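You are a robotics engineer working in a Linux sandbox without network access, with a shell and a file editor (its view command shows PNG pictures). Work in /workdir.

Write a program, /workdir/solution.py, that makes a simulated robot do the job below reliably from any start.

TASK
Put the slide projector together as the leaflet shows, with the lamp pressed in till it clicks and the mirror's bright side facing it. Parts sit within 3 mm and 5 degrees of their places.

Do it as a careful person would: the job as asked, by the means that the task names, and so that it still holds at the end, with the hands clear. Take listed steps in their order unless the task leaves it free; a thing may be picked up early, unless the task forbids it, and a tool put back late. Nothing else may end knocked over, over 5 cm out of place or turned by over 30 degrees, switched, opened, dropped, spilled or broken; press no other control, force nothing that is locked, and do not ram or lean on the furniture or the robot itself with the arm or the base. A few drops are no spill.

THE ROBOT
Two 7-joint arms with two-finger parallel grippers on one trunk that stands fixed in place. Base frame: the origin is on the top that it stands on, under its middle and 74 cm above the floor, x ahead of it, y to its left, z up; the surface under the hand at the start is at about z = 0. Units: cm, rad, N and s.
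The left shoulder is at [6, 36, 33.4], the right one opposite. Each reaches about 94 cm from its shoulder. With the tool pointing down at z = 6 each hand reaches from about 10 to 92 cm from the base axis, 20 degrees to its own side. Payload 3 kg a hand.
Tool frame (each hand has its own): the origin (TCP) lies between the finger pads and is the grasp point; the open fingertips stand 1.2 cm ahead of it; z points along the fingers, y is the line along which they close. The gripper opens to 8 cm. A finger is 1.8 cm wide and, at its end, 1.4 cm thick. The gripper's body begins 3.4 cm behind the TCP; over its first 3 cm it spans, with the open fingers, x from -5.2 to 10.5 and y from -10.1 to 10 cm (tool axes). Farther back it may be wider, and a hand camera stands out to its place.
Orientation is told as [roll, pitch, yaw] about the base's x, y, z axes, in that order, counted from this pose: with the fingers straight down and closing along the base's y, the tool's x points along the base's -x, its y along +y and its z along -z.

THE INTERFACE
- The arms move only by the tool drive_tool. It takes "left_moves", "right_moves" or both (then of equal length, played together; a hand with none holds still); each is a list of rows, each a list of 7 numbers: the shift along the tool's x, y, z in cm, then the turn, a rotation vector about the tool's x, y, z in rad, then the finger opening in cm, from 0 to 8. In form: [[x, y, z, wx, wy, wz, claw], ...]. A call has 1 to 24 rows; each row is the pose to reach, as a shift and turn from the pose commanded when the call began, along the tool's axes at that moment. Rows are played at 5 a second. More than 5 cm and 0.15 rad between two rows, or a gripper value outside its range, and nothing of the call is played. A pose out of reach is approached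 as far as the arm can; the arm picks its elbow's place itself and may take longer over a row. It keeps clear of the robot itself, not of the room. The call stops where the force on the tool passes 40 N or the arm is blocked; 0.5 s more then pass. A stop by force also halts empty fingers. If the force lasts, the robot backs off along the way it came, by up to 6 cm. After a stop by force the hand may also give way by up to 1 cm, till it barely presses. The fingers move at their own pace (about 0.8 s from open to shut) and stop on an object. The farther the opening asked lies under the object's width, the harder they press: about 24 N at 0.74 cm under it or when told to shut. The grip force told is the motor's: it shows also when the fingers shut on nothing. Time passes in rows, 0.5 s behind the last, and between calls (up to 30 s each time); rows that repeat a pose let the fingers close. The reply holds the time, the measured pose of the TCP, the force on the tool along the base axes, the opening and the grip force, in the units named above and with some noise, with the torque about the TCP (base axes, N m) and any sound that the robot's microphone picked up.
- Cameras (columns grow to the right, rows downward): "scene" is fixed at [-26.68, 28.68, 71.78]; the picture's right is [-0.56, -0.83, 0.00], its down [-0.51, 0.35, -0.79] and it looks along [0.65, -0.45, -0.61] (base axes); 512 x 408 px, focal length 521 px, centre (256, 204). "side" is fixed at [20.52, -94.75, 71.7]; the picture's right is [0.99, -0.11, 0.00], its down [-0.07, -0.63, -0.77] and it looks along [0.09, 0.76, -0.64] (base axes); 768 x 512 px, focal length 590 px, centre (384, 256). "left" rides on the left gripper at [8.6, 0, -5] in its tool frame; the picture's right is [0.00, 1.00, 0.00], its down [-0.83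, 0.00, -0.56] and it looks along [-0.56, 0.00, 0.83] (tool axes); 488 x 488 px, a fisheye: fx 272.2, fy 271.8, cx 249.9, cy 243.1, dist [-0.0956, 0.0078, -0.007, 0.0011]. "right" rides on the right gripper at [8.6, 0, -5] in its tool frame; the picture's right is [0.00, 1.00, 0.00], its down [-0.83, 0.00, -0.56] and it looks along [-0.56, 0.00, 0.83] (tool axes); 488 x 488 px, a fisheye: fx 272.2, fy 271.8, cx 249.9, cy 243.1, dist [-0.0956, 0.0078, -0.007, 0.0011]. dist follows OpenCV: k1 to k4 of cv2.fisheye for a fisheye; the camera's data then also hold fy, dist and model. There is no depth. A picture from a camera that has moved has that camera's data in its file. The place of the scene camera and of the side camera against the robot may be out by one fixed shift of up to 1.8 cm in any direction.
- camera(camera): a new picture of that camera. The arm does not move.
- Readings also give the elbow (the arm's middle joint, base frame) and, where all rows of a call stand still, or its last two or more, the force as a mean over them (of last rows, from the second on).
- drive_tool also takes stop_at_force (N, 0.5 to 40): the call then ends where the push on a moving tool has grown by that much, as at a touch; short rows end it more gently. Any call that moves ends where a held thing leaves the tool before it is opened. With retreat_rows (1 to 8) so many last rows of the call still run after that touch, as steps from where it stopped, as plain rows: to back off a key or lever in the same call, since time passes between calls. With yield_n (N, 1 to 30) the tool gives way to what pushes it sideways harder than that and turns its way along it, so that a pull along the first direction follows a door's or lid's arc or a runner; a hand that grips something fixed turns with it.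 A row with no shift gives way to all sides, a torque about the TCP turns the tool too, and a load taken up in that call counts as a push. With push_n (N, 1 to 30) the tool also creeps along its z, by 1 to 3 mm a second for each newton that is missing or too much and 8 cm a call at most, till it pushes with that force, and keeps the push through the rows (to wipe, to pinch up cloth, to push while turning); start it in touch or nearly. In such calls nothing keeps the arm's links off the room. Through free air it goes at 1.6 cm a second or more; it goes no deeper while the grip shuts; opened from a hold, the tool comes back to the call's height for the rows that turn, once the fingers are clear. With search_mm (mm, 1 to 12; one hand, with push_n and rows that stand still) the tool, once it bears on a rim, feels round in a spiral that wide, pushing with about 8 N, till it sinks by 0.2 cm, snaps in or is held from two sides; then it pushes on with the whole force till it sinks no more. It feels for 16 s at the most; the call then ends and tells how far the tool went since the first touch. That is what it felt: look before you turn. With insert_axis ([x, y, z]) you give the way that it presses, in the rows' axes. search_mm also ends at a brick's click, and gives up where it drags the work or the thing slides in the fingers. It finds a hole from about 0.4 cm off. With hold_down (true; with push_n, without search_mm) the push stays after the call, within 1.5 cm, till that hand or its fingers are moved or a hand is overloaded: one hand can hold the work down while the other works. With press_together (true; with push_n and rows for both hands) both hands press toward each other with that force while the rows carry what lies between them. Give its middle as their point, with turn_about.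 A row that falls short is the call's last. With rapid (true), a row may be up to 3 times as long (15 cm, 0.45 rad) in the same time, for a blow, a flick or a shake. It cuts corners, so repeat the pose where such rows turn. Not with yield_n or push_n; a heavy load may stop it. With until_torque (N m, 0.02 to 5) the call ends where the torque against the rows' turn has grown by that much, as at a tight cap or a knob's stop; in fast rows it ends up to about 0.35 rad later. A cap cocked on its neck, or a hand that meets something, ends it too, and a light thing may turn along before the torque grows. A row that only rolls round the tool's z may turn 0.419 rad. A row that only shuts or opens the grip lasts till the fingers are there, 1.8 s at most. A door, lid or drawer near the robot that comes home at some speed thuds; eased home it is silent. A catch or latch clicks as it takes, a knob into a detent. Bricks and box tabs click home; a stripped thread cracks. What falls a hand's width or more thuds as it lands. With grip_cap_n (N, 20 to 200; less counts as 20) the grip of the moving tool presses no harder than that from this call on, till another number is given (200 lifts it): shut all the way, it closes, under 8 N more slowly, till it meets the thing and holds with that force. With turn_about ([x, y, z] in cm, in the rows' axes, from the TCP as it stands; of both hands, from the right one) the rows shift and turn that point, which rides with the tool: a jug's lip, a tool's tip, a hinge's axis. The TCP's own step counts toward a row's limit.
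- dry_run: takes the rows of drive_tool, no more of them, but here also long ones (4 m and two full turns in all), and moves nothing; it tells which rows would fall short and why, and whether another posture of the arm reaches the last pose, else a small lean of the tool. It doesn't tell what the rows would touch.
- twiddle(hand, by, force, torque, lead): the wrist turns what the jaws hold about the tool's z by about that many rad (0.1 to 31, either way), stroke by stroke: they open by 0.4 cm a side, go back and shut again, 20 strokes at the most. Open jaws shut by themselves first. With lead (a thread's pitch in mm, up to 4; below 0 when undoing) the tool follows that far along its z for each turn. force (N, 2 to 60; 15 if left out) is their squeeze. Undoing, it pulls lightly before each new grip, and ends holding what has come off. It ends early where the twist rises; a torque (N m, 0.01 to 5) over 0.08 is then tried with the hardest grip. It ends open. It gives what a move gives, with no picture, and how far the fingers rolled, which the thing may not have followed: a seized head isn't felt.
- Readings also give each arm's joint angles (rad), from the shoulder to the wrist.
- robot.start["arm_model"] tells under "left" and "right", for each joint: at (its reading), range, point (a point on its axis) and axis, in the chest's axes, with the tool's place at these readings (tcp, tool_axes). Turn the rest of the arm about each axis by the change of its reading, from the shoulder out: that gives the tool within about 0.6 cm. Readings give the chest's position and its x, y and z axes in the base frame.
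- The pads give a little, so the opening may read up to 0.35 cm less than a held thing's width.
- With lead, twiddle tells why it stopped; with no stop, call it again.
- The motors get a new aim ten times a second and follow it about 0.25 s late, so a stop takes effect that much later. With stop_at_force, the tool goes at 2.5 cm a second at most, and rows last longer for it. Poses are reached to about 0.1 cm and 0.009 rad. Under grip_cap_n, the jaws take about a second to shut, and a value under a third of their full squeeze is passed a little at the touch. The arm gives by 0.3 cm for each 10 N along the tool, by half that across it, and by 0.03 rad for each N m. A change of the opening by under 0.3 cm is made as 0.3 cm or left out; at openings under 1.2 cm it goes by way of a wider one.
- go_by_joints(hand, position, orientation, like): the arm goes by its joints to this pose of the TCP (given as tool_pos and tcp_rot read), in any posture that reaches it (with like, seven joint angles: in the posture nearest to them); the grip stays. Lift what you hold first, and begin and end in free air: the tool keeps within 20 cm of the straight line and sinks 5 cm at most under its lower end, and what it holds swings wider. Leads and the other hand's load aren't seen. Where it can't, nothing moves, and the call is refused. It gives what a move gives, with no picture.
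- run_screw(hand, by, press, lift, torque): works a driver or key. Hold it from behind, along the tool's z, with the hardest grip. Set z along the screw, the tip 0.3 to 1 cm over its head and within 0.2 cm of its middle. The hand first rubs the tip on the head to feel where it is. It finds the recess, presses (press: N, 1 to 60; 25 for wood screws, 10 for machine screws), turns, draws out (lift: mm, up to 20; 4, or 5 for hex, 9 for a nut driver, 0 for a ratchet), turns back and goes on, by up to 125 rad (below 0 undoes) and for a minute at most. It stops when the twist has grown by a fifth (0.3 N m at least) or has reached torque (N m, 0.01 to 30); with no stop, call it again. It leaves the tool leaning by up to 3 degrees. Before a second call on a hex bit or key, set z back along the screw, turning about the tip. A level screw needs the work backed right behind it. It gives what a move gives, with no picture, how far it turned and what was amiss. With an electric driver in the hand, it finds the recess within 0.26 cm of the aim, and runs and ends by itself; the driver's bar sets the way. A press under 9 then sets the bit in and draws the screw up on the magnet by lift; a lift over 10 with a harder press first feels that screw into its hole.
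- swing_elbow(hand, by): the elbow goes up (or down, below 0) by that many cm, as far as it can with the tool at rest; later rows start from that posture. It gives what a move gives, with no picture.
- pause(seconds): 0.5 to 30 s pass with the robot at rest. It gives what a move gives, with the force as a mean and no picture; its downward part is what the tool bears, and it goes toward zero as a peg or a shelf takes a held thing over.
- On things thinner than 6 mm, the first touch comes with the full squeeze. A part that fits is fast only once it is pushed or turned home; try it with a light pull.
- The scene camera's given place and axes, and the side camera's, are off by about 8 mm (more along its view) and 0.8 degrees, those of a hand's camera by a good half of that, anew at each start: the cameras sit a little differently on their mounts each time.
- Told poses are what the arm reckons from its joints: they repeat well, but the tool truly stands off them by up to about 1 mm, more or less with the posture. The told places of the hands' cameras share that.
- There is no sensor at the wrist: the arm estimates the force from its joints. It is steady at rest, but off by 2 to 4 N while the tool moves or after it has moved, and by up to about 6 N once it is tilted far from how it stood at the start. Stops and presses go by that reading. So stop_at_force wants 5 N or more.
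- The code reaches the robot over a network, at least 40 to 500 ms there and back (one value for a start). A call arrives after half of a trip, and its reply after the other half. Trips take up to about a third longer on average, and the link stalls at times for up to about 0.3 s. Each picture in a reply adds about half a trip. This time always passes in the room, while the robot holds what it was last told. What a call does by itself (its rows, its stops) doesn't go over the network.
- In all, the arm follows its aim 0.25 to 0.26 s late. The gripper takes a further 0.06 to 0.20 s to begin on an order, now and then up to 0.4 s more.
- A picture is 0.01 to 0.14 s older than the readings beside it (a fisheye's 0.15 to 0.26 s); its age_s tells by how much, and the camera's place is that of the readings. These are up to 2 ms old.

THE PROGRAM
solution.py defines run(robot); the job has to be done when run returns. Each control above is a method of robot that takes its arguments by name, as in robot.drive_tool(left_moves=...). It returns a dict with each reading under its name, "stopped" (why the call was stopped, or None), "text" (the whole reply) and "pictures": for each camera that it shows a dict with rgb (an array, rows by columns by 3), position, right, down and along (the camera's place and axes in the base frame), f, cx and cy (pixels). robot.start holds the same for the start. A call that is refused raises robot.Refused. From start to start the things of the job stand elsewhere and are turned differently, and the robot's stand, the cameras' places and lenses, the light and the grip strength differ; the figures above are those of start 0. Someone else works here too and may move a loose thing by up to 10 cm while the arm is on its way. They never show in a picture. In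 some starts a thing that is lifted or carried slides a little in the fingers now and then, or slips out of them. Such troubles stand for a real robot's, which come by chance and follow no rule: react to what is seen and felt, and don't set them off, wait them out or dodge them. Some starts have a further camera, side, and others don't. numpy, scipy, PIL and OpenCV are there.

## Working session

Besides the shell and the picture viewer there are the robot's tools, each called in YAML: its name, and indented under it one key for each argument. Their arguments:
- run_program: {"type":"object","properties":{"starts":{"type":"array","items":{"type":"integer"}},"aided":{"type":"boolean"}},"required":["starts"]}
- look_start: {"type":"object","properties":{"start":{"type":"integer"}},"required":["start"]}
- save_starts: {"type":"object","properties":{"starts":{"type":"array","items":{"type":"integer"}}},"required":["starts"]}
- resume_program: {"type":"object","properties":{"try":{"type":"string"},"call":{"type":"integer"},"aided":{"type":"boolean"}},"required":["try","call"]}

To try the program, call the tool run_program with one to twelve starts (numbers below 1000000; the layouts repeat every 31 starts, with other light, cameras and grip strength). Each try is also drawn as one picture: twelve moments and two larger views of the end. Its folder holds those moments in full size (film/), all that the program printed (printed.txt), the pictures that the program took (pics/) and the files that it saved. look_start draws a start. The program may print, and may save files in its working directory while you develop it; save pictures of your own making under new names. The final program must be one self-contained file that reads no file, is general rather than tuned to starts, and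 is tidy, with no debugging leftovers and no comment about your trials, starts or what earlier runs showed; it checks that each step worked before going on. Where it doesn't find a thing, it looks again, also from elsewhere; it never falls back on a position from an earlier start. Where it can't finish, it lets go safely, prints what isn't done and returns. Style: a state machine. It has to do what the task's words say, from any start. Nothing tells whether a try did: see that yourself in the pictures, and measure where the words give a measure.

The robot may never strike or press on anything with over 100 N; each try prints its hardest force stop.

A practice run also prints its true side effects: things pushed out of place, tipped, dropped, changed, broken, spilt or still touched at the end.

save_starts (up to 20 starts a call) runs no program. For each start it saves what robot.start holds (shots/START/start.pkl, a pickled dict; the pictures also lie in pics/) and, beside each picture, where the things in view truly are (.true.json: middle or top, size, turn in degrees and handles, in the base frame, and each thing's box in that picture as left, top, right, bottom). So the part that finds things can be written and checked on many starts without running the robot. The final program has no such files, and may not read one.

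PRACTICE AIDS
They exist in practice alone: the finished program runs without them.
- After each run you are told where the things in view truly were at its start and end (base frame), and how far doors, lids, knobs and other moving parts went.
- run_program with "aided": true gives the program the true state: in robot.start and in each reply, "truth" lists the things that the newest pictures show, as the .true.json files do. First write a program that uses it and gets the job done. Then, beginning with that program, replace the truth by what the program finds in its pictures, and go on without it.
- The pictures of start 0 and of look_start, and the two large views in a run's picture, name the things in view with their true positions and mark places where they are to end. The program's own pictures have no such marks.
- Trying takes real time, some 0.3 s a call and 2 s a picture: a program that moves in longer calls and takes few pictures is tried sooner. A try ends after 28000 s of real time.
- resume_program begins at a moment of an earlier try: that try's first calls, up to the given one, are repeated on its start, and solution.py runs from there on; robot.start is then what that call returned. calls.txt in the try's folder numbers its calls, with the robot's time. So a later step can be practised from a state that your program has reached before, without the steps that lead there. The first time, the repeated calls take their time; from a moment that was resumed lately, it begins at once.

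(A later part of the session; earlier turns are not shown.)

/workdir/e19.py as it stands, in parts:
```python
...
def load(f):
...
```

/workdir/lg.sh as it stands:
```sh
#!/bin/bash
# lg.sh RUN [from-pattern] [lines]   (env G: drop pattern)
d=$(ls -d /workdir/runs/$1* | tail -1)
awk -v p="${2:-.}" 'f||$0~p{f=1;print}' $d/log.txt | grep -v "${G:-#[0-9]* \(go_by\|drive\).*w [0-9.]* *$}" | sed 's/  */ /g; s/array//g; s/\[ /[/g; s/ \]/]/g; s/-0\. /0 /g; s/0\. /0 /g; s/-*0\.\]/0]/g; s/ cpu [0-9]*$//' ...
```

```bash
cd /workdir && G=zzzz ./lg.sh 031_start71 "view 60" 110 | cut -c1-200; ls runs/031_start71 | wc -l; tail -5 runs/031_start71/log.txt; head -30 runs/031_start71/printed.txt
```

```text
 view 60
 follow lens barrel True 0.50 0.48 [47.58 17.02 2.15] tilt 0.00 moved 0.42 0.06
grasp lens barrel
 #418 drive l t940 [49.58 18.7 15.86] F [1. 1. 2.] w 5.97 
 #419 drive l t946 [49.54 18.7 4.81] F [1. 2. 1.] w 5.97 
 #420 drive l t948 [49.53 18.69 2.83] F [0 3. 0] w 5.97 
 #421 drive l t950 [49.53 18.69 2.84] F [0 3. 0] w 4.28 
 #422 drive l t952 [49.53 18.76 4.82] F [1. 1. -2.] w 4.28 
 #423 drive l t953 [49.53 18.74 11.54] F [0 3. -1.] w 1.5 STOP the held thing left the tool; the commanded pose is now the measured one 
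TROUBLE the lift was stopped
recover lens barrel
 #424 drive l t954 [49.51 18.74 11.52] F [-2. 2. -2.] w 0.0 
 #425 drive l t956 [49.52 18.75 14.46] F [0 1. 0] w 0.0 
choose lens barrel
seek lens barrel
 #426 go_by l t958 [49.1 10.05 19.74] F [2. 2. 1.] w 0.0 
 #427 drive l t959 [49.12 10.06 19.72] F [2. 2. 1.] w 0.0 
 view 61
 search lens barrel 0.59 (([48.72, 18.18, 2.38]), ([0.76, 0.65, 0.07])) 2s
 #429 go_by l t964 [48.66 18.29 14.16] F [0 2. 1.] w 0.0 
 #430 drive l t966 [48.66 18.26 14.14] F [0 2. 1.] w 0.0 
 view 62
 follow lens barrel True 0.61 0.60 [48.67 18.16 2.15] tilt 0.00 moved 0.24 0.07
choose lens barrel
 move lens barrel left final w 4.3 [-0.69 0 2.6] [0.97 0 0.26] take [50.77 19.71 2.82] [0.04 0.36 -0.93] 6.1 put [24.07 -39.43 6.04] [-0.48 -0.26 -0.84] 5.3
approach lens barrel
 #432 go_by l t970 [50.77 19.77 15.79] F [1. 2. 0] w 0.0 
 #433 drive l t972 [50.78 19.72 15.81] F [0 1. 0] w 6.1 
 #434 drive l t973 [50.78 19.72 15.81] F [-1. 1. 0] w 6.1 
 view 63
 follow lens barrel True 0.51 0.49 [48.67 18.15 2.15] tilt 0.00 moved 0.01 0.01
grasp lens barrel
 #437 drive l t975 [50.79 19.72 15.81] F [0 0 -1.] w 6.1 
 #438 drive l t980 [50.74 19.77 4.83] F [2. 1. 0] w 6.1 
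 #439 drive l t983 [50.74 19.76 2.78] F [2. 3. -1.] w 6.1 
 #440 drive l t985 [50.73 19.76 2.76] F [2. 3. -1.] w 4.31 
 #441 drive l t986 [50.73 19.73 4.78] F [0 3. -1.] w 4.31 
 #442 drive l t988 [50.79 19.71 15.81] F [0 3. -1.] w 4.31 
check_grip lens barrel
 #443 drive l t989 [50.77 19.71 15.76] F [0 3. -1.] w 4.31 
 view 64
 held True 0.37 0.37 [0.12 0.01 -0.08 0 0.01 0]
carry lens barrel
 #445 go_by l t993 [52.06 13.97 36.73] F [1. 0 0] w 4.31 
 #446 go_by l t996 [42.95 -18.73 23.24] F [0 2. -1.] w 4.31 
 #447 go_by l t998 [24.06 -39.39 15.72] F [2. 2. 0] w 4.31 
check_grip lens barrel
 #448 drive l t999 [24.1 -39.37 15.75] F [2. 2. 0] w 4.31 
 view 65
 held True 0.28 0.28 [0.01 0.01 0 0 0.01 -0.01]
line_up lens barrel
 bedfit [0.05 0]
lower lens barrel
 #450 drive l t1002 [24.07 -39.32 15.79] F [0 2. 2.] w 4.31 
 #451 drive l t1006 [24.06 -39.29 9.86] F [2. 2. 0] w 4.31 
 #452 drive l t1008 [24.06 -39.32 8.76] F [0 3. 1.] w 4.31 
 #453 drive l t1012 [24.1 -39.42 5.9] F [2. 1. 2.] w 4.31 TOUCH 
 above 0.02 [0.05 -0.08]
feel lens barrel
 #454 drive l t1013 [24.05 -39.39 5.9] F [2. -1. 2.] w 4.31 
 view 66
 held True 0.27 0.27 [0 0 0 0 0 0]
 above 0.02 [0.01 -0.05]
release lens barrel
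 #456 drive l t1018 [24.05 -39.39 5.89] F [1. 2. 2.] w 5.32 
 #457 drive l t1020 [23.98 -39.41 15.72] F [2. 4. 0] w 5.32 
inspect lens barrel
 #458 drive l t1021 [23.99 -39.41 15.69] F [2. 4. 0] w 5.32 
 view 67
 sits lens barrel False 0.28 0.36 [0 0.01 0.03 0 0.01 0] [-0.14 0.13 0.07 0.01 0.09 0]
 #460 go_by l t1026 [45.45 -14.55 32.39] F [-1. 1. 1.] w 5.32 
 #461 go_by l t1029 [45.65 20.8 49.69] F [2. 1. 1.] w 5.32 
 #462 go_by r t1031 [32.98 -36.81 21.17] F [-1. 1. -2.] w 7.96 
 #463 drive r t1032 [33.02 -36.84 21.22] F [-2. 1. -2.] w 7.96 
 view 68
 follow_bed 2 [23.7 -25.01 0.03] -1.570 same
 sits lens barrel False 0.39 0.46 [0 0.06 0.14 0 0.01 0] [-0.14 0.11 0.08 0 0.08 0]
 #465 go_by r t1036 [26.93 -22.93 16.95] F [0 0 -1.] w 7.96 
 #466 drive r t1037 [26.93 -22.93 16.95] F [0 0 -1.] w 7.96 
 view 69
 follow_bed 3 [23.7 -25.01 0.03] -1.570 same
 sits lens barrel False 0.37 0.45 [0 0.05 0.14 0 0.01 0] [-0.13 0.08 0.07 0 0.08 0]
TROUBLE it does not sit in its place
recover lens barrel
choose lens barrel
 move lens barrel left final w 4.3 [-0.69 0 2.6] [0.97 0 0.26] take [24.15 -39.54 5.95] [-0.48 -0.19 -0.85] 5.2 put [24.07 -39.43 6.04] [-0.48 -0.26 -0.84] 5.3
approach lens barrel
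 #468 go_by r t1070 [37.36 -64.93 48.19] F [1. -1. -2.] w 7.96 
 #469 go_by l t1074 [45.21 -15.09 34.01] F [4. 3. 1.] w 5.32 
 #470 go_by l t1077 [24.16 -39.54 15.77] F [0 2. 0] w 5.32 
 #471 drive l t1078 [24.17 -39.55 15.78] F [0 2. 0] w 5.32 
 #472 drive l t1079 [24.17 -39.55 15.78] F [0 2. 0] w 5.32 
 view 70
 follow lens barrel True 0.37 0.28 [23.83 -36.92 5.6] tilt 0.08 moved 0.05 0.01
grasp lens barrel
 #475 drive l t1081 [24.17 -39.55 15.78] F [0 2. 0] w 5.32 
 #476 drive l t1085 [24.18 -39.54 8.] F [4. 3. 0] w 5.36 
 #477 drive l t1088 [24.17 -39.57 5.98] F [2. 1. 1.] w 5.32 
 #478 drive l t1090 [24.16 -39.58 6.01] F [4. 2. 0] w 4.29 
 #479 drive l t1092 [24.12 -39.58 8.06] F [1. 1. 0] w 4.29 
 #480 drive l t1094 [24.18 -39.61 15.91] F [3. 3. 0] w 1.06 STOP the held thing left the tool; the commanded pose is now the measured one 
TROUBLE the lift was stopped
recover lens barrel
 #481 drive l t1094 [24.19 -39.61 15.91] F [3. 2. 0] w 0.0 STOP the held thing left the tool; the commanded pose is now the measured one 
choose lens barrel
seek lens barrel
 #482 go_by l t1098 [45.16 -15.2 34.14] F [1. 2. 1.] w 0.0 
 #483 go_by l t1102 [45.67 20.7 49.68] F [1. 3. 0] w 0.0 
 #484 go_by r t1104 [37.95 -42.09 27.41] F [-1. 0 -1.] w 7.96 
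 #485 drive r t1105 [37.96 -42.08 27.43] F [-1. 0 0] w 7.96 
123
make_room lens barrel cpu 3527
TROUBLE the left arm finds no clear way
recover lens barrel cpu 3536
choose lens barrel cpu 3536
give_up lens barrel cpu 3574
lamp: fitted
mirror: fitted
condenser: fitted
condenser: the left arm was stopped on its way: stopped (left hand): the held thing left the tool; the commanded pose is now the measured one
condenser: fitted
heat filter: fitted
hood: fitted
slide carrier: the lift was stopped
slide carrier: fitted
lens barrel: the left arm was stopped on its way: 
lens barrel: the lift was stopped
lens barrel: it does not sit in its place
lens barrel: the lift was stopped
lens barrel: it is nowhere to be seen
lens barrel: it is nowhere to be seen
lens barrel: the left arm finds no clear way
lens barrel: the left arm finds no clear way
lens barrel: the left arm finds no clear way
lens barrel: the left arm finds no clear way
lens barrel: the left arm finds no clear way
lens barrel: the left arm finds no clear way
lens barrel: the left arm finds no clear way
lens barrel: the left arm finds no clear way
lens barrel: the left arm finds no clear way
lens barrel: the left arm finds no clear way
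lens barrel: the left arm finds no clear way
lens barrel: the left arm finds no clear way
lens barrel: the left arm finds no clear way
lens barrel: the left arm finds no clear way
lens barrel: the left arm finds no clear way
```

```bash
cd /workdir && cat tk.py sv.py; python tk.py 031_start71 "barrel" | tail -60 | cut -c1-150
```

```text
# tk.py RUN name : true track of a part over the views
import sys,glob,pickle
d=sorted(glob.glob('/workdir/runs/%s*'%sys.argv[1]))[-1]; last=None
for f in sorted(glob.glob(d+'/v*.pkl')):
    r=pickle.load(open(f,'rb')); t=[(t['centre'],t['yaw']) for t in r['truth'] or [] if t['name'].endswith(sys.argv[2]) ]
    if t and t!=last: print(f.split('/')[-1][1:-4],*t,end='; '); last=t
print()
# sv.py RUN "sel" [RUN "sel" ...] : crops round the held / nearest part with overlay
from rp import *
import os
ims=[]; R=int(os.environ.get('R',110)); SC=int(os.environ.get('S',2))
for run,sel in zip(sys.argv[1::2],sys.argv[2::2]):
    A,V=load(rundir(run),eval(sel))
    for v in V:
        parts=[t for t in v.things if t.kind.grasps]; k=STEPS[v.r['step']][0]
        th=min([t for t in parts if t.kind is k] or parts,key=lambda t:gap(t.pose,v.tool)[0])
        v.arm.tool=v.tool
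        if os.environ.get('GAM'): v.rgb=255*(v.rgb/255)**.6
        im=overlay(v,v.things if os.environ.get('ALL') else [th],SC,(th.pose[:3,3],R) if R else None); cv2.putText(im,'%s %d %s'%(run[-3:],v.n,v.tag),(5,18),0,.6,(255,255,0),2); ims.append(im)
save('view/sheet.png',grid(ims,max(1,1800//ims[0].shape[1])))
000_survey ([9.3, -21.5, 2.2], 104.0); 058_checkgrip ([9.3, -21.2, 14.9], 99.0); 059_checkgrip ([48.3, 17.3, 14.9], 40.0); 060_approach ([47.7, 17.1, 
```

```bash
cd /workdir && G=zzzz ./lg.sh 031_start71 "view 87" 100 | cut -c1-200; python - <<'EOF'
import glob,pickle
for f in sorted(glob.glob('/workdir/runs/031_start71/v*.pkl'))[64:]:
    r=pickle.load(open(f,'rb')); t=[t for t in r['truth'] or [] if t['name'].endswith('barrel')]
    if t: print(f.split('/')[-1], t[0]['centre'],t[0].get('yaw'),t[0].get('size'),{k:v for k,v in t[0].items() if k not in('name','centre','yaw','size','box')})
EOF
```

```text
 view 87
 search lens barrel 0.39 (([23.75, -34.83, 5.22]), ([0.99, 0.12, 0.08])) 1s
 #564 go_by r t1261 [32.12 -30.74 21.01] F [-2. 0 -1.] w 7.96 
 #565 drive r t1262 [32.14 -30.78 21.01] F [-2. 0 0] w 7.96 
 view 88
 follow lens barrel False 0.30 0.27 [23.75 -34.83 5.22] tilt 0.08 moved 0.00 0.00
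 #567 go_by r t1265 [30.97 -45.93 29.1] F [-2. 0 -1.] w 7.96 
 #568 drive r t1266 [30.94 -45.9 29.14] F [-2. 0 -1.] w 7.96 
 view 89
 search lens barrel 0.29 (([23.86, -34.72, 5.78]), ([1. , 0.01, -0.03])) 2s
 #570 go_by r t1271 [32.15 -33.2 22.76] F [-2. 1. 0] w 7.96 
 #571 go_by r t1273 [26.95 -20.78 17.25] F [1. 1. -1.] w 7.96 
 #572 drive r t1274 [26.97 -20.83 17.27] F [1. 1. -1.] w 7.96 
 view 90
 follow lens barrel False 0.28 0.28 [23.86 -34.72 5.78] tilt 0.03 moved 0.00 0.00
 #574 go_by r t1278 [40.11 3.09 19.74] F [-1. 0 0] w 7.96 
 #575 drive r t1279 [40.1 3.06 19.75] F [-1. 0 0] w 7.96 
 view 91
 search lens barrel 0.32 (([44.1 , -8.56, 4.84]), ([-0.97, -0.01, -0.23])) 2s
 #577 go_by r t1284 [37.89 -2.89 20.48] F [0 2. -1.] w 7.96 
 #578 go_by r t1286 [40.02 -3.46 14.54] F [2. 0 -1.] w 7.96 
 #579 drive r t1286 [40.03 -3.46 14.54] F [2. 0 -1.] w 7.96 
 view 92
 follow lens barrel False 0.22 0.19 [44.1 -8.56 4.84] tilt 0.24 moved 0.00 0.00
 #581 go_by r t1290 [14.1 6.93 19.76] F [2. 0 -1.] w 7.96 
 #582 drive r t1291 [14.12 6.93 19.75] F [2. 0 -1.] w 7.96 
 view 93
 search lens barrel 0.28 (([4.73, 0.81, 6.33]), ([-0.06, -0.17, -0.98])) 2s
 #584 go_by r t1296 [35.23 -18.04 19.72] F [0 1. -1.] w 7.96 
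 #585 drive r t1298 [35.23 -18.03 19.72] F [0 1. -1.] w 7.96 
 view 94
 search lens barrel 0.25 (([42.9 , -15.24, 3.86]), ([0.23, -0.07, -0.97])) 3s
 #587 go_by r t1304 [18.42 -12.71 16.79] F [1. 0 0] w 7.96 
 #588 drive r t1304 [18.45 -12.72 16.76] F [1. 0 0] w 7.96 
 view 95
 search lens barrel 0.35 (([2.81, -4.87, 5.93]), ([0.21, -0.13, 0.97])) 3s
 #590 go_by r t1311 [37.36 -64.92 48.15] F [1. -1. 0] w 7.96 
 #591 go_by l t1313 [33.46 -1.52 32.19] F [1. 1. 0] w 0.0 
 #592 go_by l t1315 [8.68 -7.77 15.65] F [2. 2. 1.] w 0.0 
 #593 drive l t1316 [8.75 -7.81 15.68] F [2. 2. 0] w 0.0 
 view 96
 follow lens barrel False 0.23 0.21 [2.81 -4.87 5.93] tilt 0.25 moved 0.00 0.00
 #595 go_by l t1319 [33.65 -1.46 32.31] F [2. 2. 0] w 0.0 
 #596 go_by l t1321 [45.66 20.75 49.74] F [2. 2. 3.] w 0.0 
 #597 go_by r t1324 [40.06 -46.95 19.75] F [-1. 1. -1.] w 7.96 
 #598 drive r t1325 [40.07 -46.94 19.75] F [-1. 1. -1.] w 7.96 
 view 97
 search lens barrel 0.29 (([24.48, -35.68, 4.58]), ([-0.09, 0.03, -1.])) 2s
 #600 go_by r t1330 [31.01 -35.71 14.3] F [-1. -1. -2.] w 7.96 
 #601 drive r t1331 [31. -35.71 14.33] F [-1. -1. -1.] w 7.96 
 view 98
 follow lens barrel False 0.27 0.20 [24.48 -35.68 4.58] tilt 0.09 moved 0.00 0.00
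 #603 go_by r t1335 [18.58 -62.26 16.79] F [-1. -2. -1.] w 7.96 
 #604 drive r t1337 [18.51 -62.35 16.8] F [-1. -1. -1.] w 7.96 
 view 99
 search lens barrel 0.30 (([24.48, -35.74, 4.76]), ([-0.12, 0.05, -0.99])) 2s
 #606 go_by r t1342 [31.59 -42.88 16.65] F [-3. 1. 1.] w 7.96 
 #607 go_by r t1345 [27.44 -22.48 17.04] F [2. 0 1.] w 7.96 
 #608 drive r t1346 [27.48 -22.52 17.04] F [2. 0 0] w 7.96 
 view 100
 follow lens barrel False 0.28 0.25 [24.48 -35.74 4.76] tilt 0.13 moved 0.00 0.00
 #610 go_by r t1350 [37.34 -64.82 48.17] F [1. 2. -1.] w 7.96 
 #611 go_by l t1352 [45.13 14.48 16.71] F [1. 3. 0] w 0.0 
 #612 drive l t1354 [45.14 14.5 16.75] F [1. 3. 0] w 0.0 
 view 101
 search lens barrel 0.30 (([45.12, -2.63, 4.74]), ([-1. , -0.01, 0.03])) 2s
 #614 go_by l t1359 [45.7 20.75 49.72] F [-1. 3. 0] w 0.0 
 #615 go_by r t1365 [64.23 -38.95 44.67] F [2. 1. 0] w 7.96 
 #616 go_by r t1368 [67.33 3.57 27.21] F [2. 0 -2.] w 7.96 
 #617 go_by r t1371 [57.64 5.31 23.28] F [2. 1. -1.] w 7.96 
 #618 go_by r t1372 [47.93 3.41 16.87] F [0 0 0] w 7.96 
 #619 go_by r t1373 [46.59 3.72 14.43] F [0 0 0] w 7.96 
 #620 drive r t1374 [46.59 3.72 14.46] F [0 0 0] w 7.96 
 view 102
 follow lens barrel False 0.22 0.22 [45.12 -2.63 4.74] tilt 0.03 moved 0.00 0.00
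 #622 go_by r t1378 [51.73 3.36 22.83] F [0 0 -2.] w 7.96 
 #623 go_by r t1380 [69.88 -9.53 42.41] F [2. 0 -1.] w 7.96 
 #624 go_by r t1381 [60.11 -44.72 51.45] F [3. 1. 0] w 7.96 
 #625 go_by r t1384 [37.31 -64.85 48.17] F [1. -1. -1.] w 7.96 
 #626 go_by l t1385 [45.64 20.7 55.66] F [1. 3. -1.] w 0.0 
 #627 go_by l t1388 [23.52 10.1 22.71] F [3. 4. 0] w 0.0 
 #628 go_by l t1389 [23.57 10.12 16.77] F [1. 1. 0] w 0.0 
 #629 drive l t1390 [23.57 10.11 16.79] F [1. 2. 0] w 0.0 
 view 103
 search lens barrel 0.34 (([2.7 , 29.16, 4.01]), ([-0.18, -0.91, -0.37])) 1s
 #631 go_by l t1394 [9.96 15.91 16.71] F [0 2. -2.] w 0.0 
 #632 go_by l t1396 [5.96 15.27 15.56] F [2. 2. 1.] w 0.0 
 #633 drive l t1397 [5.98 15.27 15.57] F [2. 2. 1.] w 0.0 
 view 104
 follow lens barrel False 0.28 0.18 [2.7 29.16 4.01] tilt 0.38 moved 0.00 0.00
 #635 go_by l t1399 [9.71 21.02 16.68] F [3. 3. 1.] w 0.0 
 #636 go_by l t1401 [17.1 4.29 21.4] F [3. 4. 0] w 0.0 
 #637 go_by l t1403 [45.99 16.64 44.75] F [1. 2. 1.] w 0.0 
 #638 go_by l t1404 [45.65 20.73 49.68] F [0 2. 1.] w 0.0 
 #639 go_by r t1408 [40.8 -70.01 19.77] F [-2. 0 0] w 7.96 
 #640 drive r t1409 [40.8 -70.01 19.78] F [-2. 0 0] w 7.96 
 view 105
 search lens barrel 0.27 (([42.54, -46.24, 5.84]), ([-0.21, 0.06, 0.98])) 1s
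 #642 go_by r t1413 [17.24 -76.95 19.75] F [1. 0 -2.] w 7.96 
 #643 drive r t1414 [17.25 -76.95 19.75] F [1. 0 -2.] w 7.96 
v064_checkgrip.pkl [48.8, 18.1, 15.1] 41.0 [6.8, 4.3, 4.3] {'tilt': 67, 'foot_top_z': [12.2, 18.0]}
v065_checkgrip.pkl [23.7, -36.8, 15.2] -89.0 [6.8, 4.3, 4.3] {'tilt': 22, 'foot_top_z': [12.4, 18.0]}
v066_feel.pkl [23.7, -36.9, 5.4] -90.0 [6.8, 4.3, 4.3] {'tilt': 22, 'foot_top_z': [2.5, 8.2]}
v067_inspect.pkl [23.7, -37.0, 5.6] -90.0 [6.8, 4.3, 4.3] {'tilt': 41, 'foot_top_z': [2.2, 8.9]}
v068_inspect.pkl [23.7, -37.0, 5.6] -90.0 [6.8, 4.3, 4.3] {'tilt': 41, 'foot_top_z': [2.2, 8.9]}
v069_inspect.pkl [23.7, -37.0, 5.6] -90.0 [6.8, 4.3, 4.3] {'tilt': 41, 'foot_top_z': [2.2, 8.9]}
v070_approach.pkl [23.7, -37.0, 5.6] -90.0 [6.8, 4.3, 4.3] {'tilt': 41, 'foot_top_z': [2.2, 8.9]}
v071_seek.pkl [24.9, -35.7, 7.2] 0.0 [6.8, 4.3, 4.3] {'tilt': 24, 'foot_top_z': [3.6, 10.8]}
v072_seek.pkl [24.9, -35.7, 7.2] 0.0 [6.8, 4.3, 4.3] {'tilt': 24, 'foot_top_z': [3.6, 10.8]}
v073_seek.pkl [24.9, -35.7, 7.2] 0.0 [6.8, 4.3, 4.3] {'tilt': 24, 'foot_top_z': [3.6, 10.8]}
v074_seek.pkl [24.9, -35.7, 7.2] 0.0 [6.8, 4.3, 4.3] {'tilt': 24, 'foot_top_z': [3.6, 10.8]}
v075_seek.pkl [24.9, -35.7, 7.2] 0.0 [6.8, 4.3, 4.3] {'tilt': 24, 'foot_top_z': [3.6, 10.8]}
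v076_seek.pkl [24.9, -35.7, 7.2] 0.0 [6.8, 4.3, 4.3] {'tilt': 24, 'foot_top_z': [3.6, 10.8]}
v077_seek.pkl [24.9, -35.7, 7.2] 0.0 [6.8, 4.3, 4.3] {'tilt': 24, 'foot_top_z': [3.6, 10.8]}
v078_seek.pkl [24.9, -35.7, 7.2] 0.0 [6.8, 4.3, 4.3] {'tilt': 24, 'foot_top_z': [3.6, 10.8]}
v079_seek.pkl [24.9, -35.7, 7.2] 0.0 [6.8, 4.3, 4.3] {'tilt': 24, 'foot_top_z': [3.6, 10.8]}
v080_seek.pkl [24.9, -35.7, 7.2] 0.0 [6.8, 4.3, 4.3] {'tilt': 24, 'foot_top_z': [3.6, 10.8]}
v081_seek.pkl [24.9, -35.7, 7.2] 0.0 [6.8, 4.3, 4.3] {'tilt': 24, 'foot_top_z': [3.6, 10.8]}
v082_seek.pkl [24.9, -35.7, 7.2] 0.0 [6.8, 4.3, 4.3] {'tilt': 24, 'foot_top_z': [3.6, 10.8]}
v083_seek.pkl [24.9, -35.7, 7.2] 0.0 [6.8, 4.3, 4.3] {'tilt': 24, 'foot_top_z': [3.6, 10.8]}
v084_seek.pkl [24.9, -35.7, 7.2] 0.0 [6.8, 4.3, 4.3] {'tilt': 24, 'foot_top_z': [3.6, 10.8]}
v085_seek.pkl [24.9, -35.7, 7.2] 0.0 [6.8, 4.3, 4.3] {'tilt': 24, 'foot_top_z': [3.6, 10.8]}
v086_seek.pkl [24.9, -35.7, 7.2] 0.0 [6.8, 4.3, 4.3] {'tilt': 24, 'foot_top_z': [3.6, 10.8]}
v087_seek.pkl [24.9, -35.7, 7.2] 0.0 [6.8, 4.3, 4.3] {'tilt': 24, 'foot_top_z': [3.6, 10.8]}
v088_seek.pkl [24.9, -35.7, 7.2] 0.0 [6.8, 4.3, 4.3] {'tilt': 24, 'foot_top_z': [3.6, 10.8]}
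v089_seek.pkl [24.9, -35.7, 7.2] 0.0 [6.8, 4.3, 4.3] {'tilt': 24, 'foot_top_z': [3.6, 10.8]}
v090_seek.pkl [24.9, -35.7, 7.2] 0.0 [6.8, 4.3, 4.3] {'tilt': 24, 'foot_top_z': [3.6, 10.8]}
v091_seek.pkl [24.9, -35.7, 7.2] 0.0 [6.8, 4.3, 4.3] {'tilt': 24, 'foot_top_z': [3.6, 10.8]}
v092_seek.pkl [24.9, -35.7, 7.2] 0.0 [6.8, 4.3, 4.3] {'tilt': 24, 'foot_top_z': [3.6, 10.8]}
v093_seek.pkl [24.9, -35.7, 7.2] 0.0 [6.8, 4.3, 4.3] {'tilt': 24, 'foot_top_z': [3.6, 10.8]}
v094_seek.pkl [24.9, -35.7, 7.2] 0.0 [6.8, 4.3, 4.3] {'tilt': 24, 'foot_top_z': [3.6, 10.8]}
v095_seek.pkl [24.9, -35.7, 7.2] 0.0 [6.8, 4.3, 4.3] {'tilt': 24, 'foot_top_z': [3.6, 10.8]}
v096_seek.pkl [24.9, -35.7, 7.2] 0.0 [6.8, 4.3, 4.3] {'tilt': 24, 'foot_top_z': [3.6, 10.8]}
v097_seek.pkl [24.9, -35.7, 7.2] 0.0 [6.8, 4.3, 4.3] {'tilt': 24, 'foot_top_z': [3.6, 10.8]}
v098_seek.pkl [24.9, -35.7, 7.2] 0.0 [6.8, 4.3, 4.3] {'tilt': 24, 'foot_top_z': [3.6, 10.8]}
v099_seek.pkl [24.9, -35.7, 7.2] 0.0 [6.8, 4.3, 4.3] {'tilt': 24, 'foot_top_z': [3.6, 10.8]}
v100_seek.pkl [24.9, -35.7, 7.2] 0.0 [6.8, 4.3, 4.3] {'tilt': 24, 'foot_top_z': [3.6, 10.8]}
v101_seek.pkl [24.9, -35.7, 7.2] 0.0 [6.8, 4.3, 4.3] {'tilt': 24, 'foot_top_z': [3.6, 10.8]}
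v102_seek.pkl [24.9, -35.7, 7.2] 0.0 [6.8, 4.3, 4.3] {'tilt': 24, 'foot_top_z': [3.6, 10.8]}
v103_seek.pkl [24.9, -35.7, 7.2] 0.0 [6.8, 4.3, 4.3] {'tilt': 24, 'foot_top_z': [3.6, 10.8]}
v104_seek.pkl [24.9, -35.7, 7.2] 0.0 [6.8, 4.3, 4.3] {'tilt': 24, 'foot_top_z': [3.6, 10.8]}
v105_seek.pkl [24.9, -35.7, 7.2] 0.0 [6.8, 4.3, 4.3] {'tilt': 24, 'foot_top_z': [3.6, 10.8]}
v106_seek.pkl [24.9, -35.7, 7.2] 0.0 [6.8, 4.3, 4.3] {'tilt': 24, 'foot_top_z': [3.6, 10.8]}
v107_seek.pkl [24.9, -35.7, 7.2] 0.0 [6.8, 4.3, 4.3] {'tilt': 24, 'foot_top_z': [3.6, 10.8]}
v108_seek.pkl [24.9, -35.7, 7.2] 0.0 [6.8, 4.3, 4.3] {'tilt': 24, 'foot_top_z': [3.6, 10.8]}
v109_seek.pkl [24.9, -35.7, 7.2] 0.0 [6.8, 4.3, 4.3] {'tilt': 24, 'foot_top_z': [3.6, 10.8]}
v110_seek.pkl [24.9, -35.7, 7.2] 0.0 [6.8, 4.3, 4.3] {'tilt': 24, 'foot_top_z': [3.6, 10.8]}
v111_seek.pkl [24.9, -35.7, 7.2] 0.0 [6.8, 4.3, 4.3] {'tilt': 24, 'foot_top_z': [3.6, 10.8]}
v112_seek.pkl [24.9, -35.7, 7.2] 0.0 [6.8, 4.3, 4.3] {'tilt': 24, 'foot_top_z': [3.6, 10.8]}
v113_seek.pkl [24.9, -35.7, 7.2] 0.0 [6.8, 4.3, 4.3] {'tilt': 24, 'foot_top_z': [3.6, 10.8]}
v114_seek.pkl [24.9, -35.7, 7.2] 0.0 [6.8, 4.3, 4.3] {'tilt': 24, 'foot_top_z': [3.6, 10.8]}
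v115_seek.pkl [24.9, -35.7, 7.2] 0.0 [6.8, 4.3, 4.3] {'tilt': 24, 'foot_top_z': [3.6, 10.8]}
v116_seek.pkl [24.9, -35.7, 7.2] 0.0 [6.8, 4.3, 4.3] {'tilt': 24, 'foot_top_z': [3.6, 10.8]}
v117_seek.pkl [24.9, -35.7, 7.2] 0.0 [6.8, 4.3, 4.3] {'tilt': 24, 'foot_top_z': [3.6, 10.8]}
v118_seek.pkl [24.9, -35.7, 7.2] 0.0 [6.8, 4.3, 4.3] {'tilt': 24, 'foot_top_z': [3.6, 10.8]}
```

```bash
cd /workdir && R=130 S=2 python sv.py 031_start71 "[65,66,67,68,69,70]" && cp view/sheet.png view/s71a.png
```

```text
(no output)
```

View /workdir/view/s71a.png

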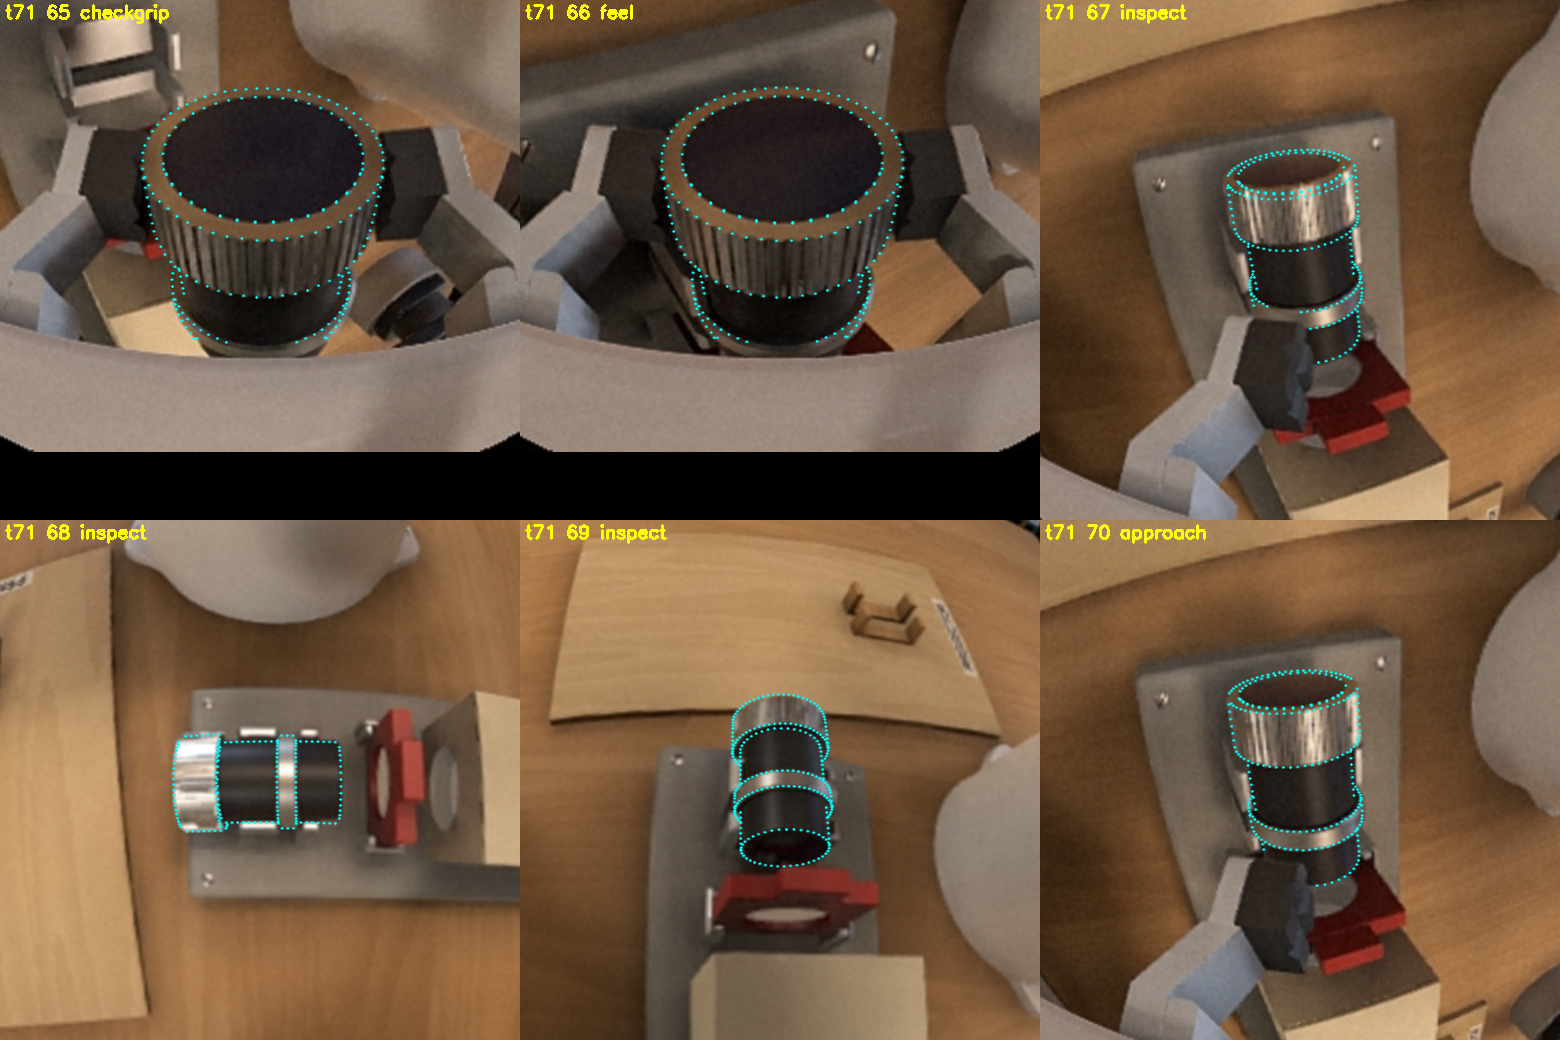

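```bash
cd /workdir && cat src/25_things.py
```

```text
# --------------------------------------------------------------------------
# The kit: what its parts look like, how they rest and where they can be held
# --------------------------------------------------------------------------

ALONG_X = turn(EY, math.pi / 2)
HALF_TURN = turn(EZ, math.pi)
SPINS = [turn(EZ, k * math.tau / 24) for k in range(24)]

# A rough grasp is only good for shifting a part out of a tight corner.
Grasp = collections.namedtuple('Grasp', 'pose width cost rough', defaults=[False])


@dataclasses.dataclass(eq=False)
class Kind:
    name: str
    shape: Shape
    solid: tuple                # boxes to keep clear of
    colour: str                 # the colour that gives it away ...
    span: float                 # ... within this distance of its origin
    girth: float                # the size of its finest feature
    rests: tuple = (np.eye(4),)  # how it may stand on the table, the usual way first
    level: float = 0.0          # the likely height of what it stands on
    play: tuple = (0.05, 0.003, 0.003)  # how far height and tilt may differ from that
    axis: int = 0               # its axis that points the way it is turned
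    twins: tuple = (np.eye(4),)  # turns that leave it the same
    grasps: tuple = ()
    bulk: tuple = ()            # of a round part: its width, its length and how far the fingers may pass its axis

    @property
    def round(self):
        return self.axis == 2


@dataclasses.dataclass(eq=False)
class Thing:
    kind: Kind
    pose: np.ndarray
    fitted: bool = False

    @property
    def solid(self):
        return moved(self.pose, self.kind.solid)


def holds(point, approach, closing, *more):
    """The two grasps, half a turn apart, that come in along approach and close along closing."""
    return [Grasp(frame(point, approach, s * np.cross(closing, approach)), *more) for s in (1, -1)]


def leaning(angle):
    return np.array([math.sin(angle), 0, -math.cos(angle)])


def across(height, angle, depth):
    """The point and approach of a grasp whose fingertips reach so deep beyond a round body's axis."""
    back = max(0, 1.2 * math.sin(angle) + 0.9 * abs(math.cos(angle)) - depth)
    return (-back, 0, height), leaning(angle)


def rough_holds(width, length, depth, count, random):
    """Random grasps of a round body that lies on its side: skewed across it, or from end to end."""
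    draw = lambda *spans: (random.triangular(-1, 0, 1, (count, len(spans))) * spans).T
    height, lean, skew, roll, short = draw(0.48 * length, 1.2, 0.95, 0.6, 0.8)
    back = np.maximum(0, 1.2 * np.cos(lean) + 0.9 * np.abs(np.sin(lean)) - depth + np.abs(short))
    sideways = (EY, motions(z=height, rz=roll, rx=skew, x=-back, ry=lean),
                (width + 1.8 * np.abs(np.sin(skew))) / np.cos(skew),
                0.1 * height ** 2 + 4 * skew ** 2 + 2 * np.abs(short))
    aside, lean, skew, roll, short = draw(0.7, 1.2, 0.2, 0.25, 0.8)
    endways = (EZ, motions(rz=lean, rx=skew, ry=roll, x=depth - 1.2 - np.abs(short), y=aside), np.full(count, length),
               0.8 + 2 * np.abs(aside) + 5 * np.abs(skew) + 2 * np.abs(short))
    return [Grasp(T @ grasp.pose, round(4 * span) / 4, cost, True) for closing, *family in (sideways, endways)
            for grasp in holds((0, 0, 0), EX, closing, 0, 0) for T, span, cost in zip(*family) if span < 7]


def plate(name, colour, thickness, twins=(np.eye(4), HALF_TURN)):
    t = thickness / 2
    shape = Shape(block(colour, -t, t, -2.8, 2.8, -3, 2.8), block(colour, -t, t, -1.2, 1.2, 2.7, 4),
                  drum(None, -t - 0.03, t + 0.03, 2.25, at=ALONG_X))
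    grasps = []
    for angle in (0, 0.3, -0.3, 0.6, -0.6):
        for height, cost in ((1.25, 0), (2, 1.2), (2.8, 2.2)):
            grasps += holds((0, 0, height), leaning(angle), EY, 5.6, cost + 2 * abs(angle))
    for angle, (height, cost) in itertools.product((0, 0.15, -0.15, 0.3, -0.3, 0.6, -0.6), ((4, 3), (4.3, 3.8))):
        grasps += holds((0, 0, height), leaning(angle)[[1, 0, 2]], EX, thickness, cost + 2 * abs(angle))
    for height, angle, side in itertools.product((0, 1.5, 2.5), (0.8, 1.0, 1.3, 1.57, 1.9), (np.eye(4), HALF_TURN)):
        grasps += [grasp._replace(pose=side @ grasp.pose)
                   for grasp in holds(*across(height, angle, t - 0.18), EY, 5.6, 4 + 0.2 * height)]
    rests = shift(z=3), shift(z=t) @ ALONG_X, shift(z=t) @ ALONG_X @ HALF_TURN
    return Kind(name, shape, boxes((-t, t, -2.8, 2.8, -3, 2.8), (-t, t, -1.2, 1.2, 2.8, 4)), colour, 3.5, 3.2,
                rests[:4 - len(twins)], 0.8, (0.3, 0.04, 0.04), twins=twins, grasps=grasps)


def lamp():
    shape = Shape(drum('brass', -3.32, -1.52, 0.95), drum('grey', -1.52, -0.9, 0.95, 1.29),
                  drum('grey', -0.9, 2.3, 1.29), drum('black', 2.3, 2.95, 1.25, 1.11),
                  drum('black', 2.95, 3.33, 1.11, 0.45), step=0.25)
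    grasps = [grasp for height, angle in itertools.product((1.2, 0.4, 1.8), np.radians((0, 25, 40, 45, 55, 63, 68)))
              for grasp in holds(*across(height, angle, 1.05), EY, 2.5, 0.3 * abs(height - 1.2))]
    return Kind('lamp', shape, boxes((-1.3, 1.3, -1.3, 1.3, -1.3, 3.35), (-0.9, 0.9, -0.9, 0.9, -3.35, -1.3)),
                'brass', 3.5, 2.6, (shift(z=1.3) @ ALONG_X, shift(z=3.33)), 0.4, (0.5, 0.12, 0.12), 2, SPINS, grasps,
                (2.5, 6.7, 1.05))


def barrel():
    shape = Shape(drum('black', -3.3, 1.65, 1.8), drum('grey', -1.5, -0.76, 2.05), drum('grey', 1.65, 3.38, 2.15),
                  drum('black', 3.38, 3.41, 1.78), step=0.25)
    grasps = [grasp for depth, angle in itertools.product((1.7, 1.2, 0.7), np.radians(range(45, 136, 15)))
              for grasp in holds(*across(2.6, angle, depth), EY, 4.3, 2 * max(0, 1.2 - depth))]
    rests = shift(z=2.15) @ ALONG_X, shift(z=3.38), shift(z=3.38) @ ALONG_X @ ALONG_X
    return Kind('lens barrel', shape, boxes((-2.1, 2.1, -2.1, 2.1, -3.4, 3.4)), 'black', 2.0, 3.6,
                rests, 0.4, (0.5, 0.12, 0.12), 2, SPINS, grasps, (4.2, 6.8, 1.2))


def hood():
    shape = Shape(block('cream', -8.54, 8.54, -3.48, 3.48, -3.9, 3.75), drum('black', 3.75, 6, 1.7, at=shift(-3.7)),
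                  drum(None, 8.5, 8.57, 1.9, at=shift(z=-0.9) @ ALONG_X), block(None, -6.9, -0.7, -3.5, 3.5, -1, 2.3))
    grasps = [grasp for x, angle in itertools.product((0, 2), (0, 0.3, -0.3, 0.55, -0.55))
              for grasp in holds((x, 0, 2.95), leaning(angle), EY, 7.0, 0.3 * x + 2 * abs(angle))]
    for spin, angle in itertools.product(SPINS[::2], (0, 0.35, -0.35, 0.65, -0.65, 0.9, -0.9)):
        chimney = shift(-3.7) @ spin @ frame((0, 0, 5.3 + 0.25 * abs(angle)), leaning(angle), EX)
        grasps.append(Grasp(chimney, 3.4, 2.5 + abs(angle), True))
    rests = shift(z=3.9), *(shift(z=3.5) @ turn(EX, side * math.pi / 2) for side in (1, -1))
    return Kind('hood', shape, boxes((-8.55, 8.55, -3.5, 3.5, -3.9, 3.8), (-5.4, -2, -1.7, 1.7, 3.8, 6.2)), 'black',
                5.0, 5.0, rests, 0.5, (0.6, 0.12, 0.12), grasps=grasps)


def bed():
    fittings = [(x0, x1, s * 2.3, s * 3.2, 2.3, 5) for x0, x1 in ((-13.1, 3.3), (5.1, 7.3)) for s in (-1, 1)]
    fittings += [(9.25, 13, -2.35, 2.35, 2.3, 3.6), (9.25, 13, -2.35, -1.8, 2.3, 5.7), (9.25, 13, 1.8, 2.35, 2.3, 5.7)]
    shape = Shape(block('grey', -15.5, 15.5, -5.5, 5.5, 0, 2.1), block('grey', -15.5, 15.5, -5.5, 5.5, 2.1, 2.4, 0.3),
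                  drum('grey', 2.3, 3.3, 1.6, at=shift(-8.6)),
                  *(block('grey', -13.04, 3.24, y - 0.15, y + 0.15, 2.3, 4.7) for y in (-3.02, 3.02)),
                  *(block(None, *span[:2], *sorted(span[2:4]), *span[4:]) for span in fittings[2:]),
                  step=0.5, halo_below=2.5)
    solid = boxes((-15.5, 15.5, -5.5, 5.5, 0, 2.4), (-10.2, -7, -1.6, 1.6, 2.4, 3.4), *fittings)
    return Kind('bed', shape, solid, 'grey', 2.0, 8.0)


def board(name, half_width, holder, racks=()):
    cheeks = [block(None, x + side - 0.25, x + side + 0.25, y - 2.25, y + 2.25, 0.7, 2.2)
              for x, y in racks for side in (-0.85, 0.85)]
    shape = Shape(block('board', -half_width, half_width, -15, 15, 0, 0.8),
                  block('grey', -4.5, 4.5, -14.85, -13.65, 0.7, 0.83), *cheeks, step=0.7)
    solid = boxes((-half_width, half_width, -15, 15, 0, 0.8), holder,
                  *((x - 1.4, x + 1.4, y - 2.25, y + 2.25, 0, 2.2) for x, y in racks))
    return Kind(name, shape, solid, 'board', 6.0, 8.0, axis=1)


def leaflet():
    colour, corners = block('grey', 0, 0.1, -21, 21, 0, 29.7)
    solid = moved(turn(EY, 0.47), boxes((0, 14, -21.3, 21.3, -0.3, 30)))
    return Kind('leaflet', Shape((colour, apply(turn(EY, 0.47), corners)), step=1.0), solid, 'grey', 4.0, 12.0)


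LEAFLET, BED, LAMP, HOOD, BARREL = leaflet(), bed(), lamp(), hood(), barrel()
MIRROR = plate('mirror', 'blue', 0.8, twins=(np.eye(4),))
CONDENSER = plate('condenser', 'black', 1.2)
FILTER = plate('heat filter', 'green', 0.6)
CARRIER = plate('slide carrier', 'red', 0.9)
HOOD_BOARD = board('hood board', 10, (-2.6, 1.5, -9.6, -4.6, 0, 3.4))
GLASS_BOARD = board('glass board', 8, (-5.5, -2.5, -10.5, -7.5, 0, 1.8),
                    racks=((4, -9), (4, 0), (4, 9), (-4, 0), (-4, 9)))

LEVELS = (0, 0.8, 2.4)

# The leaflet's steps: each part and its place in the bed's frame, whose x is the light's way.
STEPS = [(LAMP, shift(-8.6, 0, 5.78)),
         (MIRROR, shift(-12.2, 0, 5.4)),
         (CONDENSER, shift(-4.8, 0, 5.4)),
         (CONDENSER, shift(2.2, 0, 5.4)),
         (FILTER, shift(-1.3, 0, 5.4)),
         (HOOD, shift(-4.9, 0, 6.3)),
         (CARRIER, shift(6.2, 0, 5.4)),
         (BARREL, shift(11.83, 0, 5.4) @ ALONG_X)]


def squared(kind, T):
    """The same pose of a round part, with its x axis pointing down as far as it can."""
    return frame(T[:3, 3], T[:3, 2], -EZ if abs(T[2, 2]) < 0.9 else EX) if kind.round else T


def levelled(kind, T):
    """The nearest pose in which a thing rests squarely on the table, on a board or on the bed."""
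    T = squared(kind, T)
    rest = max(kind.rests, key=lambda rest: rest[2, :3] @ T[2, :3])
    upright = Rotation.align_vectors([EZ], [T[:3, :3] @ rest[2, :3]])[0].as_matrix()
    height = min(np.add(LEVELS, rest[2, 3]), key=lambda z: abs(z - T[2, 3]))
    return pose((*T[:2, 3], height), upright @ T[:3, :3])


def misfit(kind, A, B):
    """Distance and angle between two poses of a part, its symmetry aside."""
    if kind.round:
        return gap(A, B)[0], math.acos(np.clip(A[:3, 2] @ B[:3, 2], -1, 1))
    return min((gap(A @ twin, B) for twin in kind.twins), key=lambda pair: pair[1])
```

```bash
cd /workdir && G=zzzz ./lg.sh 031_start71 "view 106" 90 | grep -v "^ #" | cut -c1-170 | tail -42; echo; grep -c "left the tool" runs/02[3-9]*/log.txt runs/03*/log.txt | grep -v ":0"; ls -d runs/02[3-9]* runs/03* | wc -l
```

```text
 search lens barrel 0.31 (([3.92, -5.2 , 6.22]), ([0.05, -0.13, 0.99])) 3s
 view 114
 follow lens barrel False 0.19 0.20 [3.92 -5.2 6.22] tilt 0.14 moved 0.00 0.00
 view 115
 search lens barrel 0.25 (([24.01, -34.4 , 5.71]), ([-0.11, -0.03, -0.99])) 2s
 view 116
 search lens barrel 0.26 (([23.78, -34.27, 4.16]), ([-0.11, 0.08, 0.99])) 2s
 view 117
 search lens barrel 0.28 (([43.71, -2.57, 5.83]), ([0.07, -0.24, 0.97])) 2s
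 view 118
 search lens barrel 0.30 (([-1.15, 29.84, 4.21]), ([-0.27, -0.92, -0.28])) 1s
TROUBLE the left arm finds no clear way
recover lens barrel
choose lens barrel
make_room lens barrel
TROUBLE the left arm finds no clear way
recover lens barrel
choose lens barrel
make_room lens barrel
TROUBLE the left arm finds no clear way
recover lens barrel
choose lens barrel
make_room lens barrel
TROUBLE the left arm finds no clear way
recover lens barrel
choose lens barrel
make_room lens barrel
TROUBLE the left arm finds no clear way
recover lens barrel
choose lens barrel
make_room lens barrel
TROUBLE the left arm finds no clear way
recover lens barrel
choose lens barrel
make_room lens barrel
TROUBLE the left arm finds no clear way
recover lens barrel
choose lens barrel
make_room lens barrel
TROUBLE the left arm finds no clear way
recover lens barrel
choose lens barrel

runs/028_start25/log.txt:1
runs/028_start27/log.txt:2
runs/031_start67/log.txt:2
runs/031_start69/log.txt:3
runs/031_start71/log.txt:6
runs/031_start95/log.txt:1
44
```

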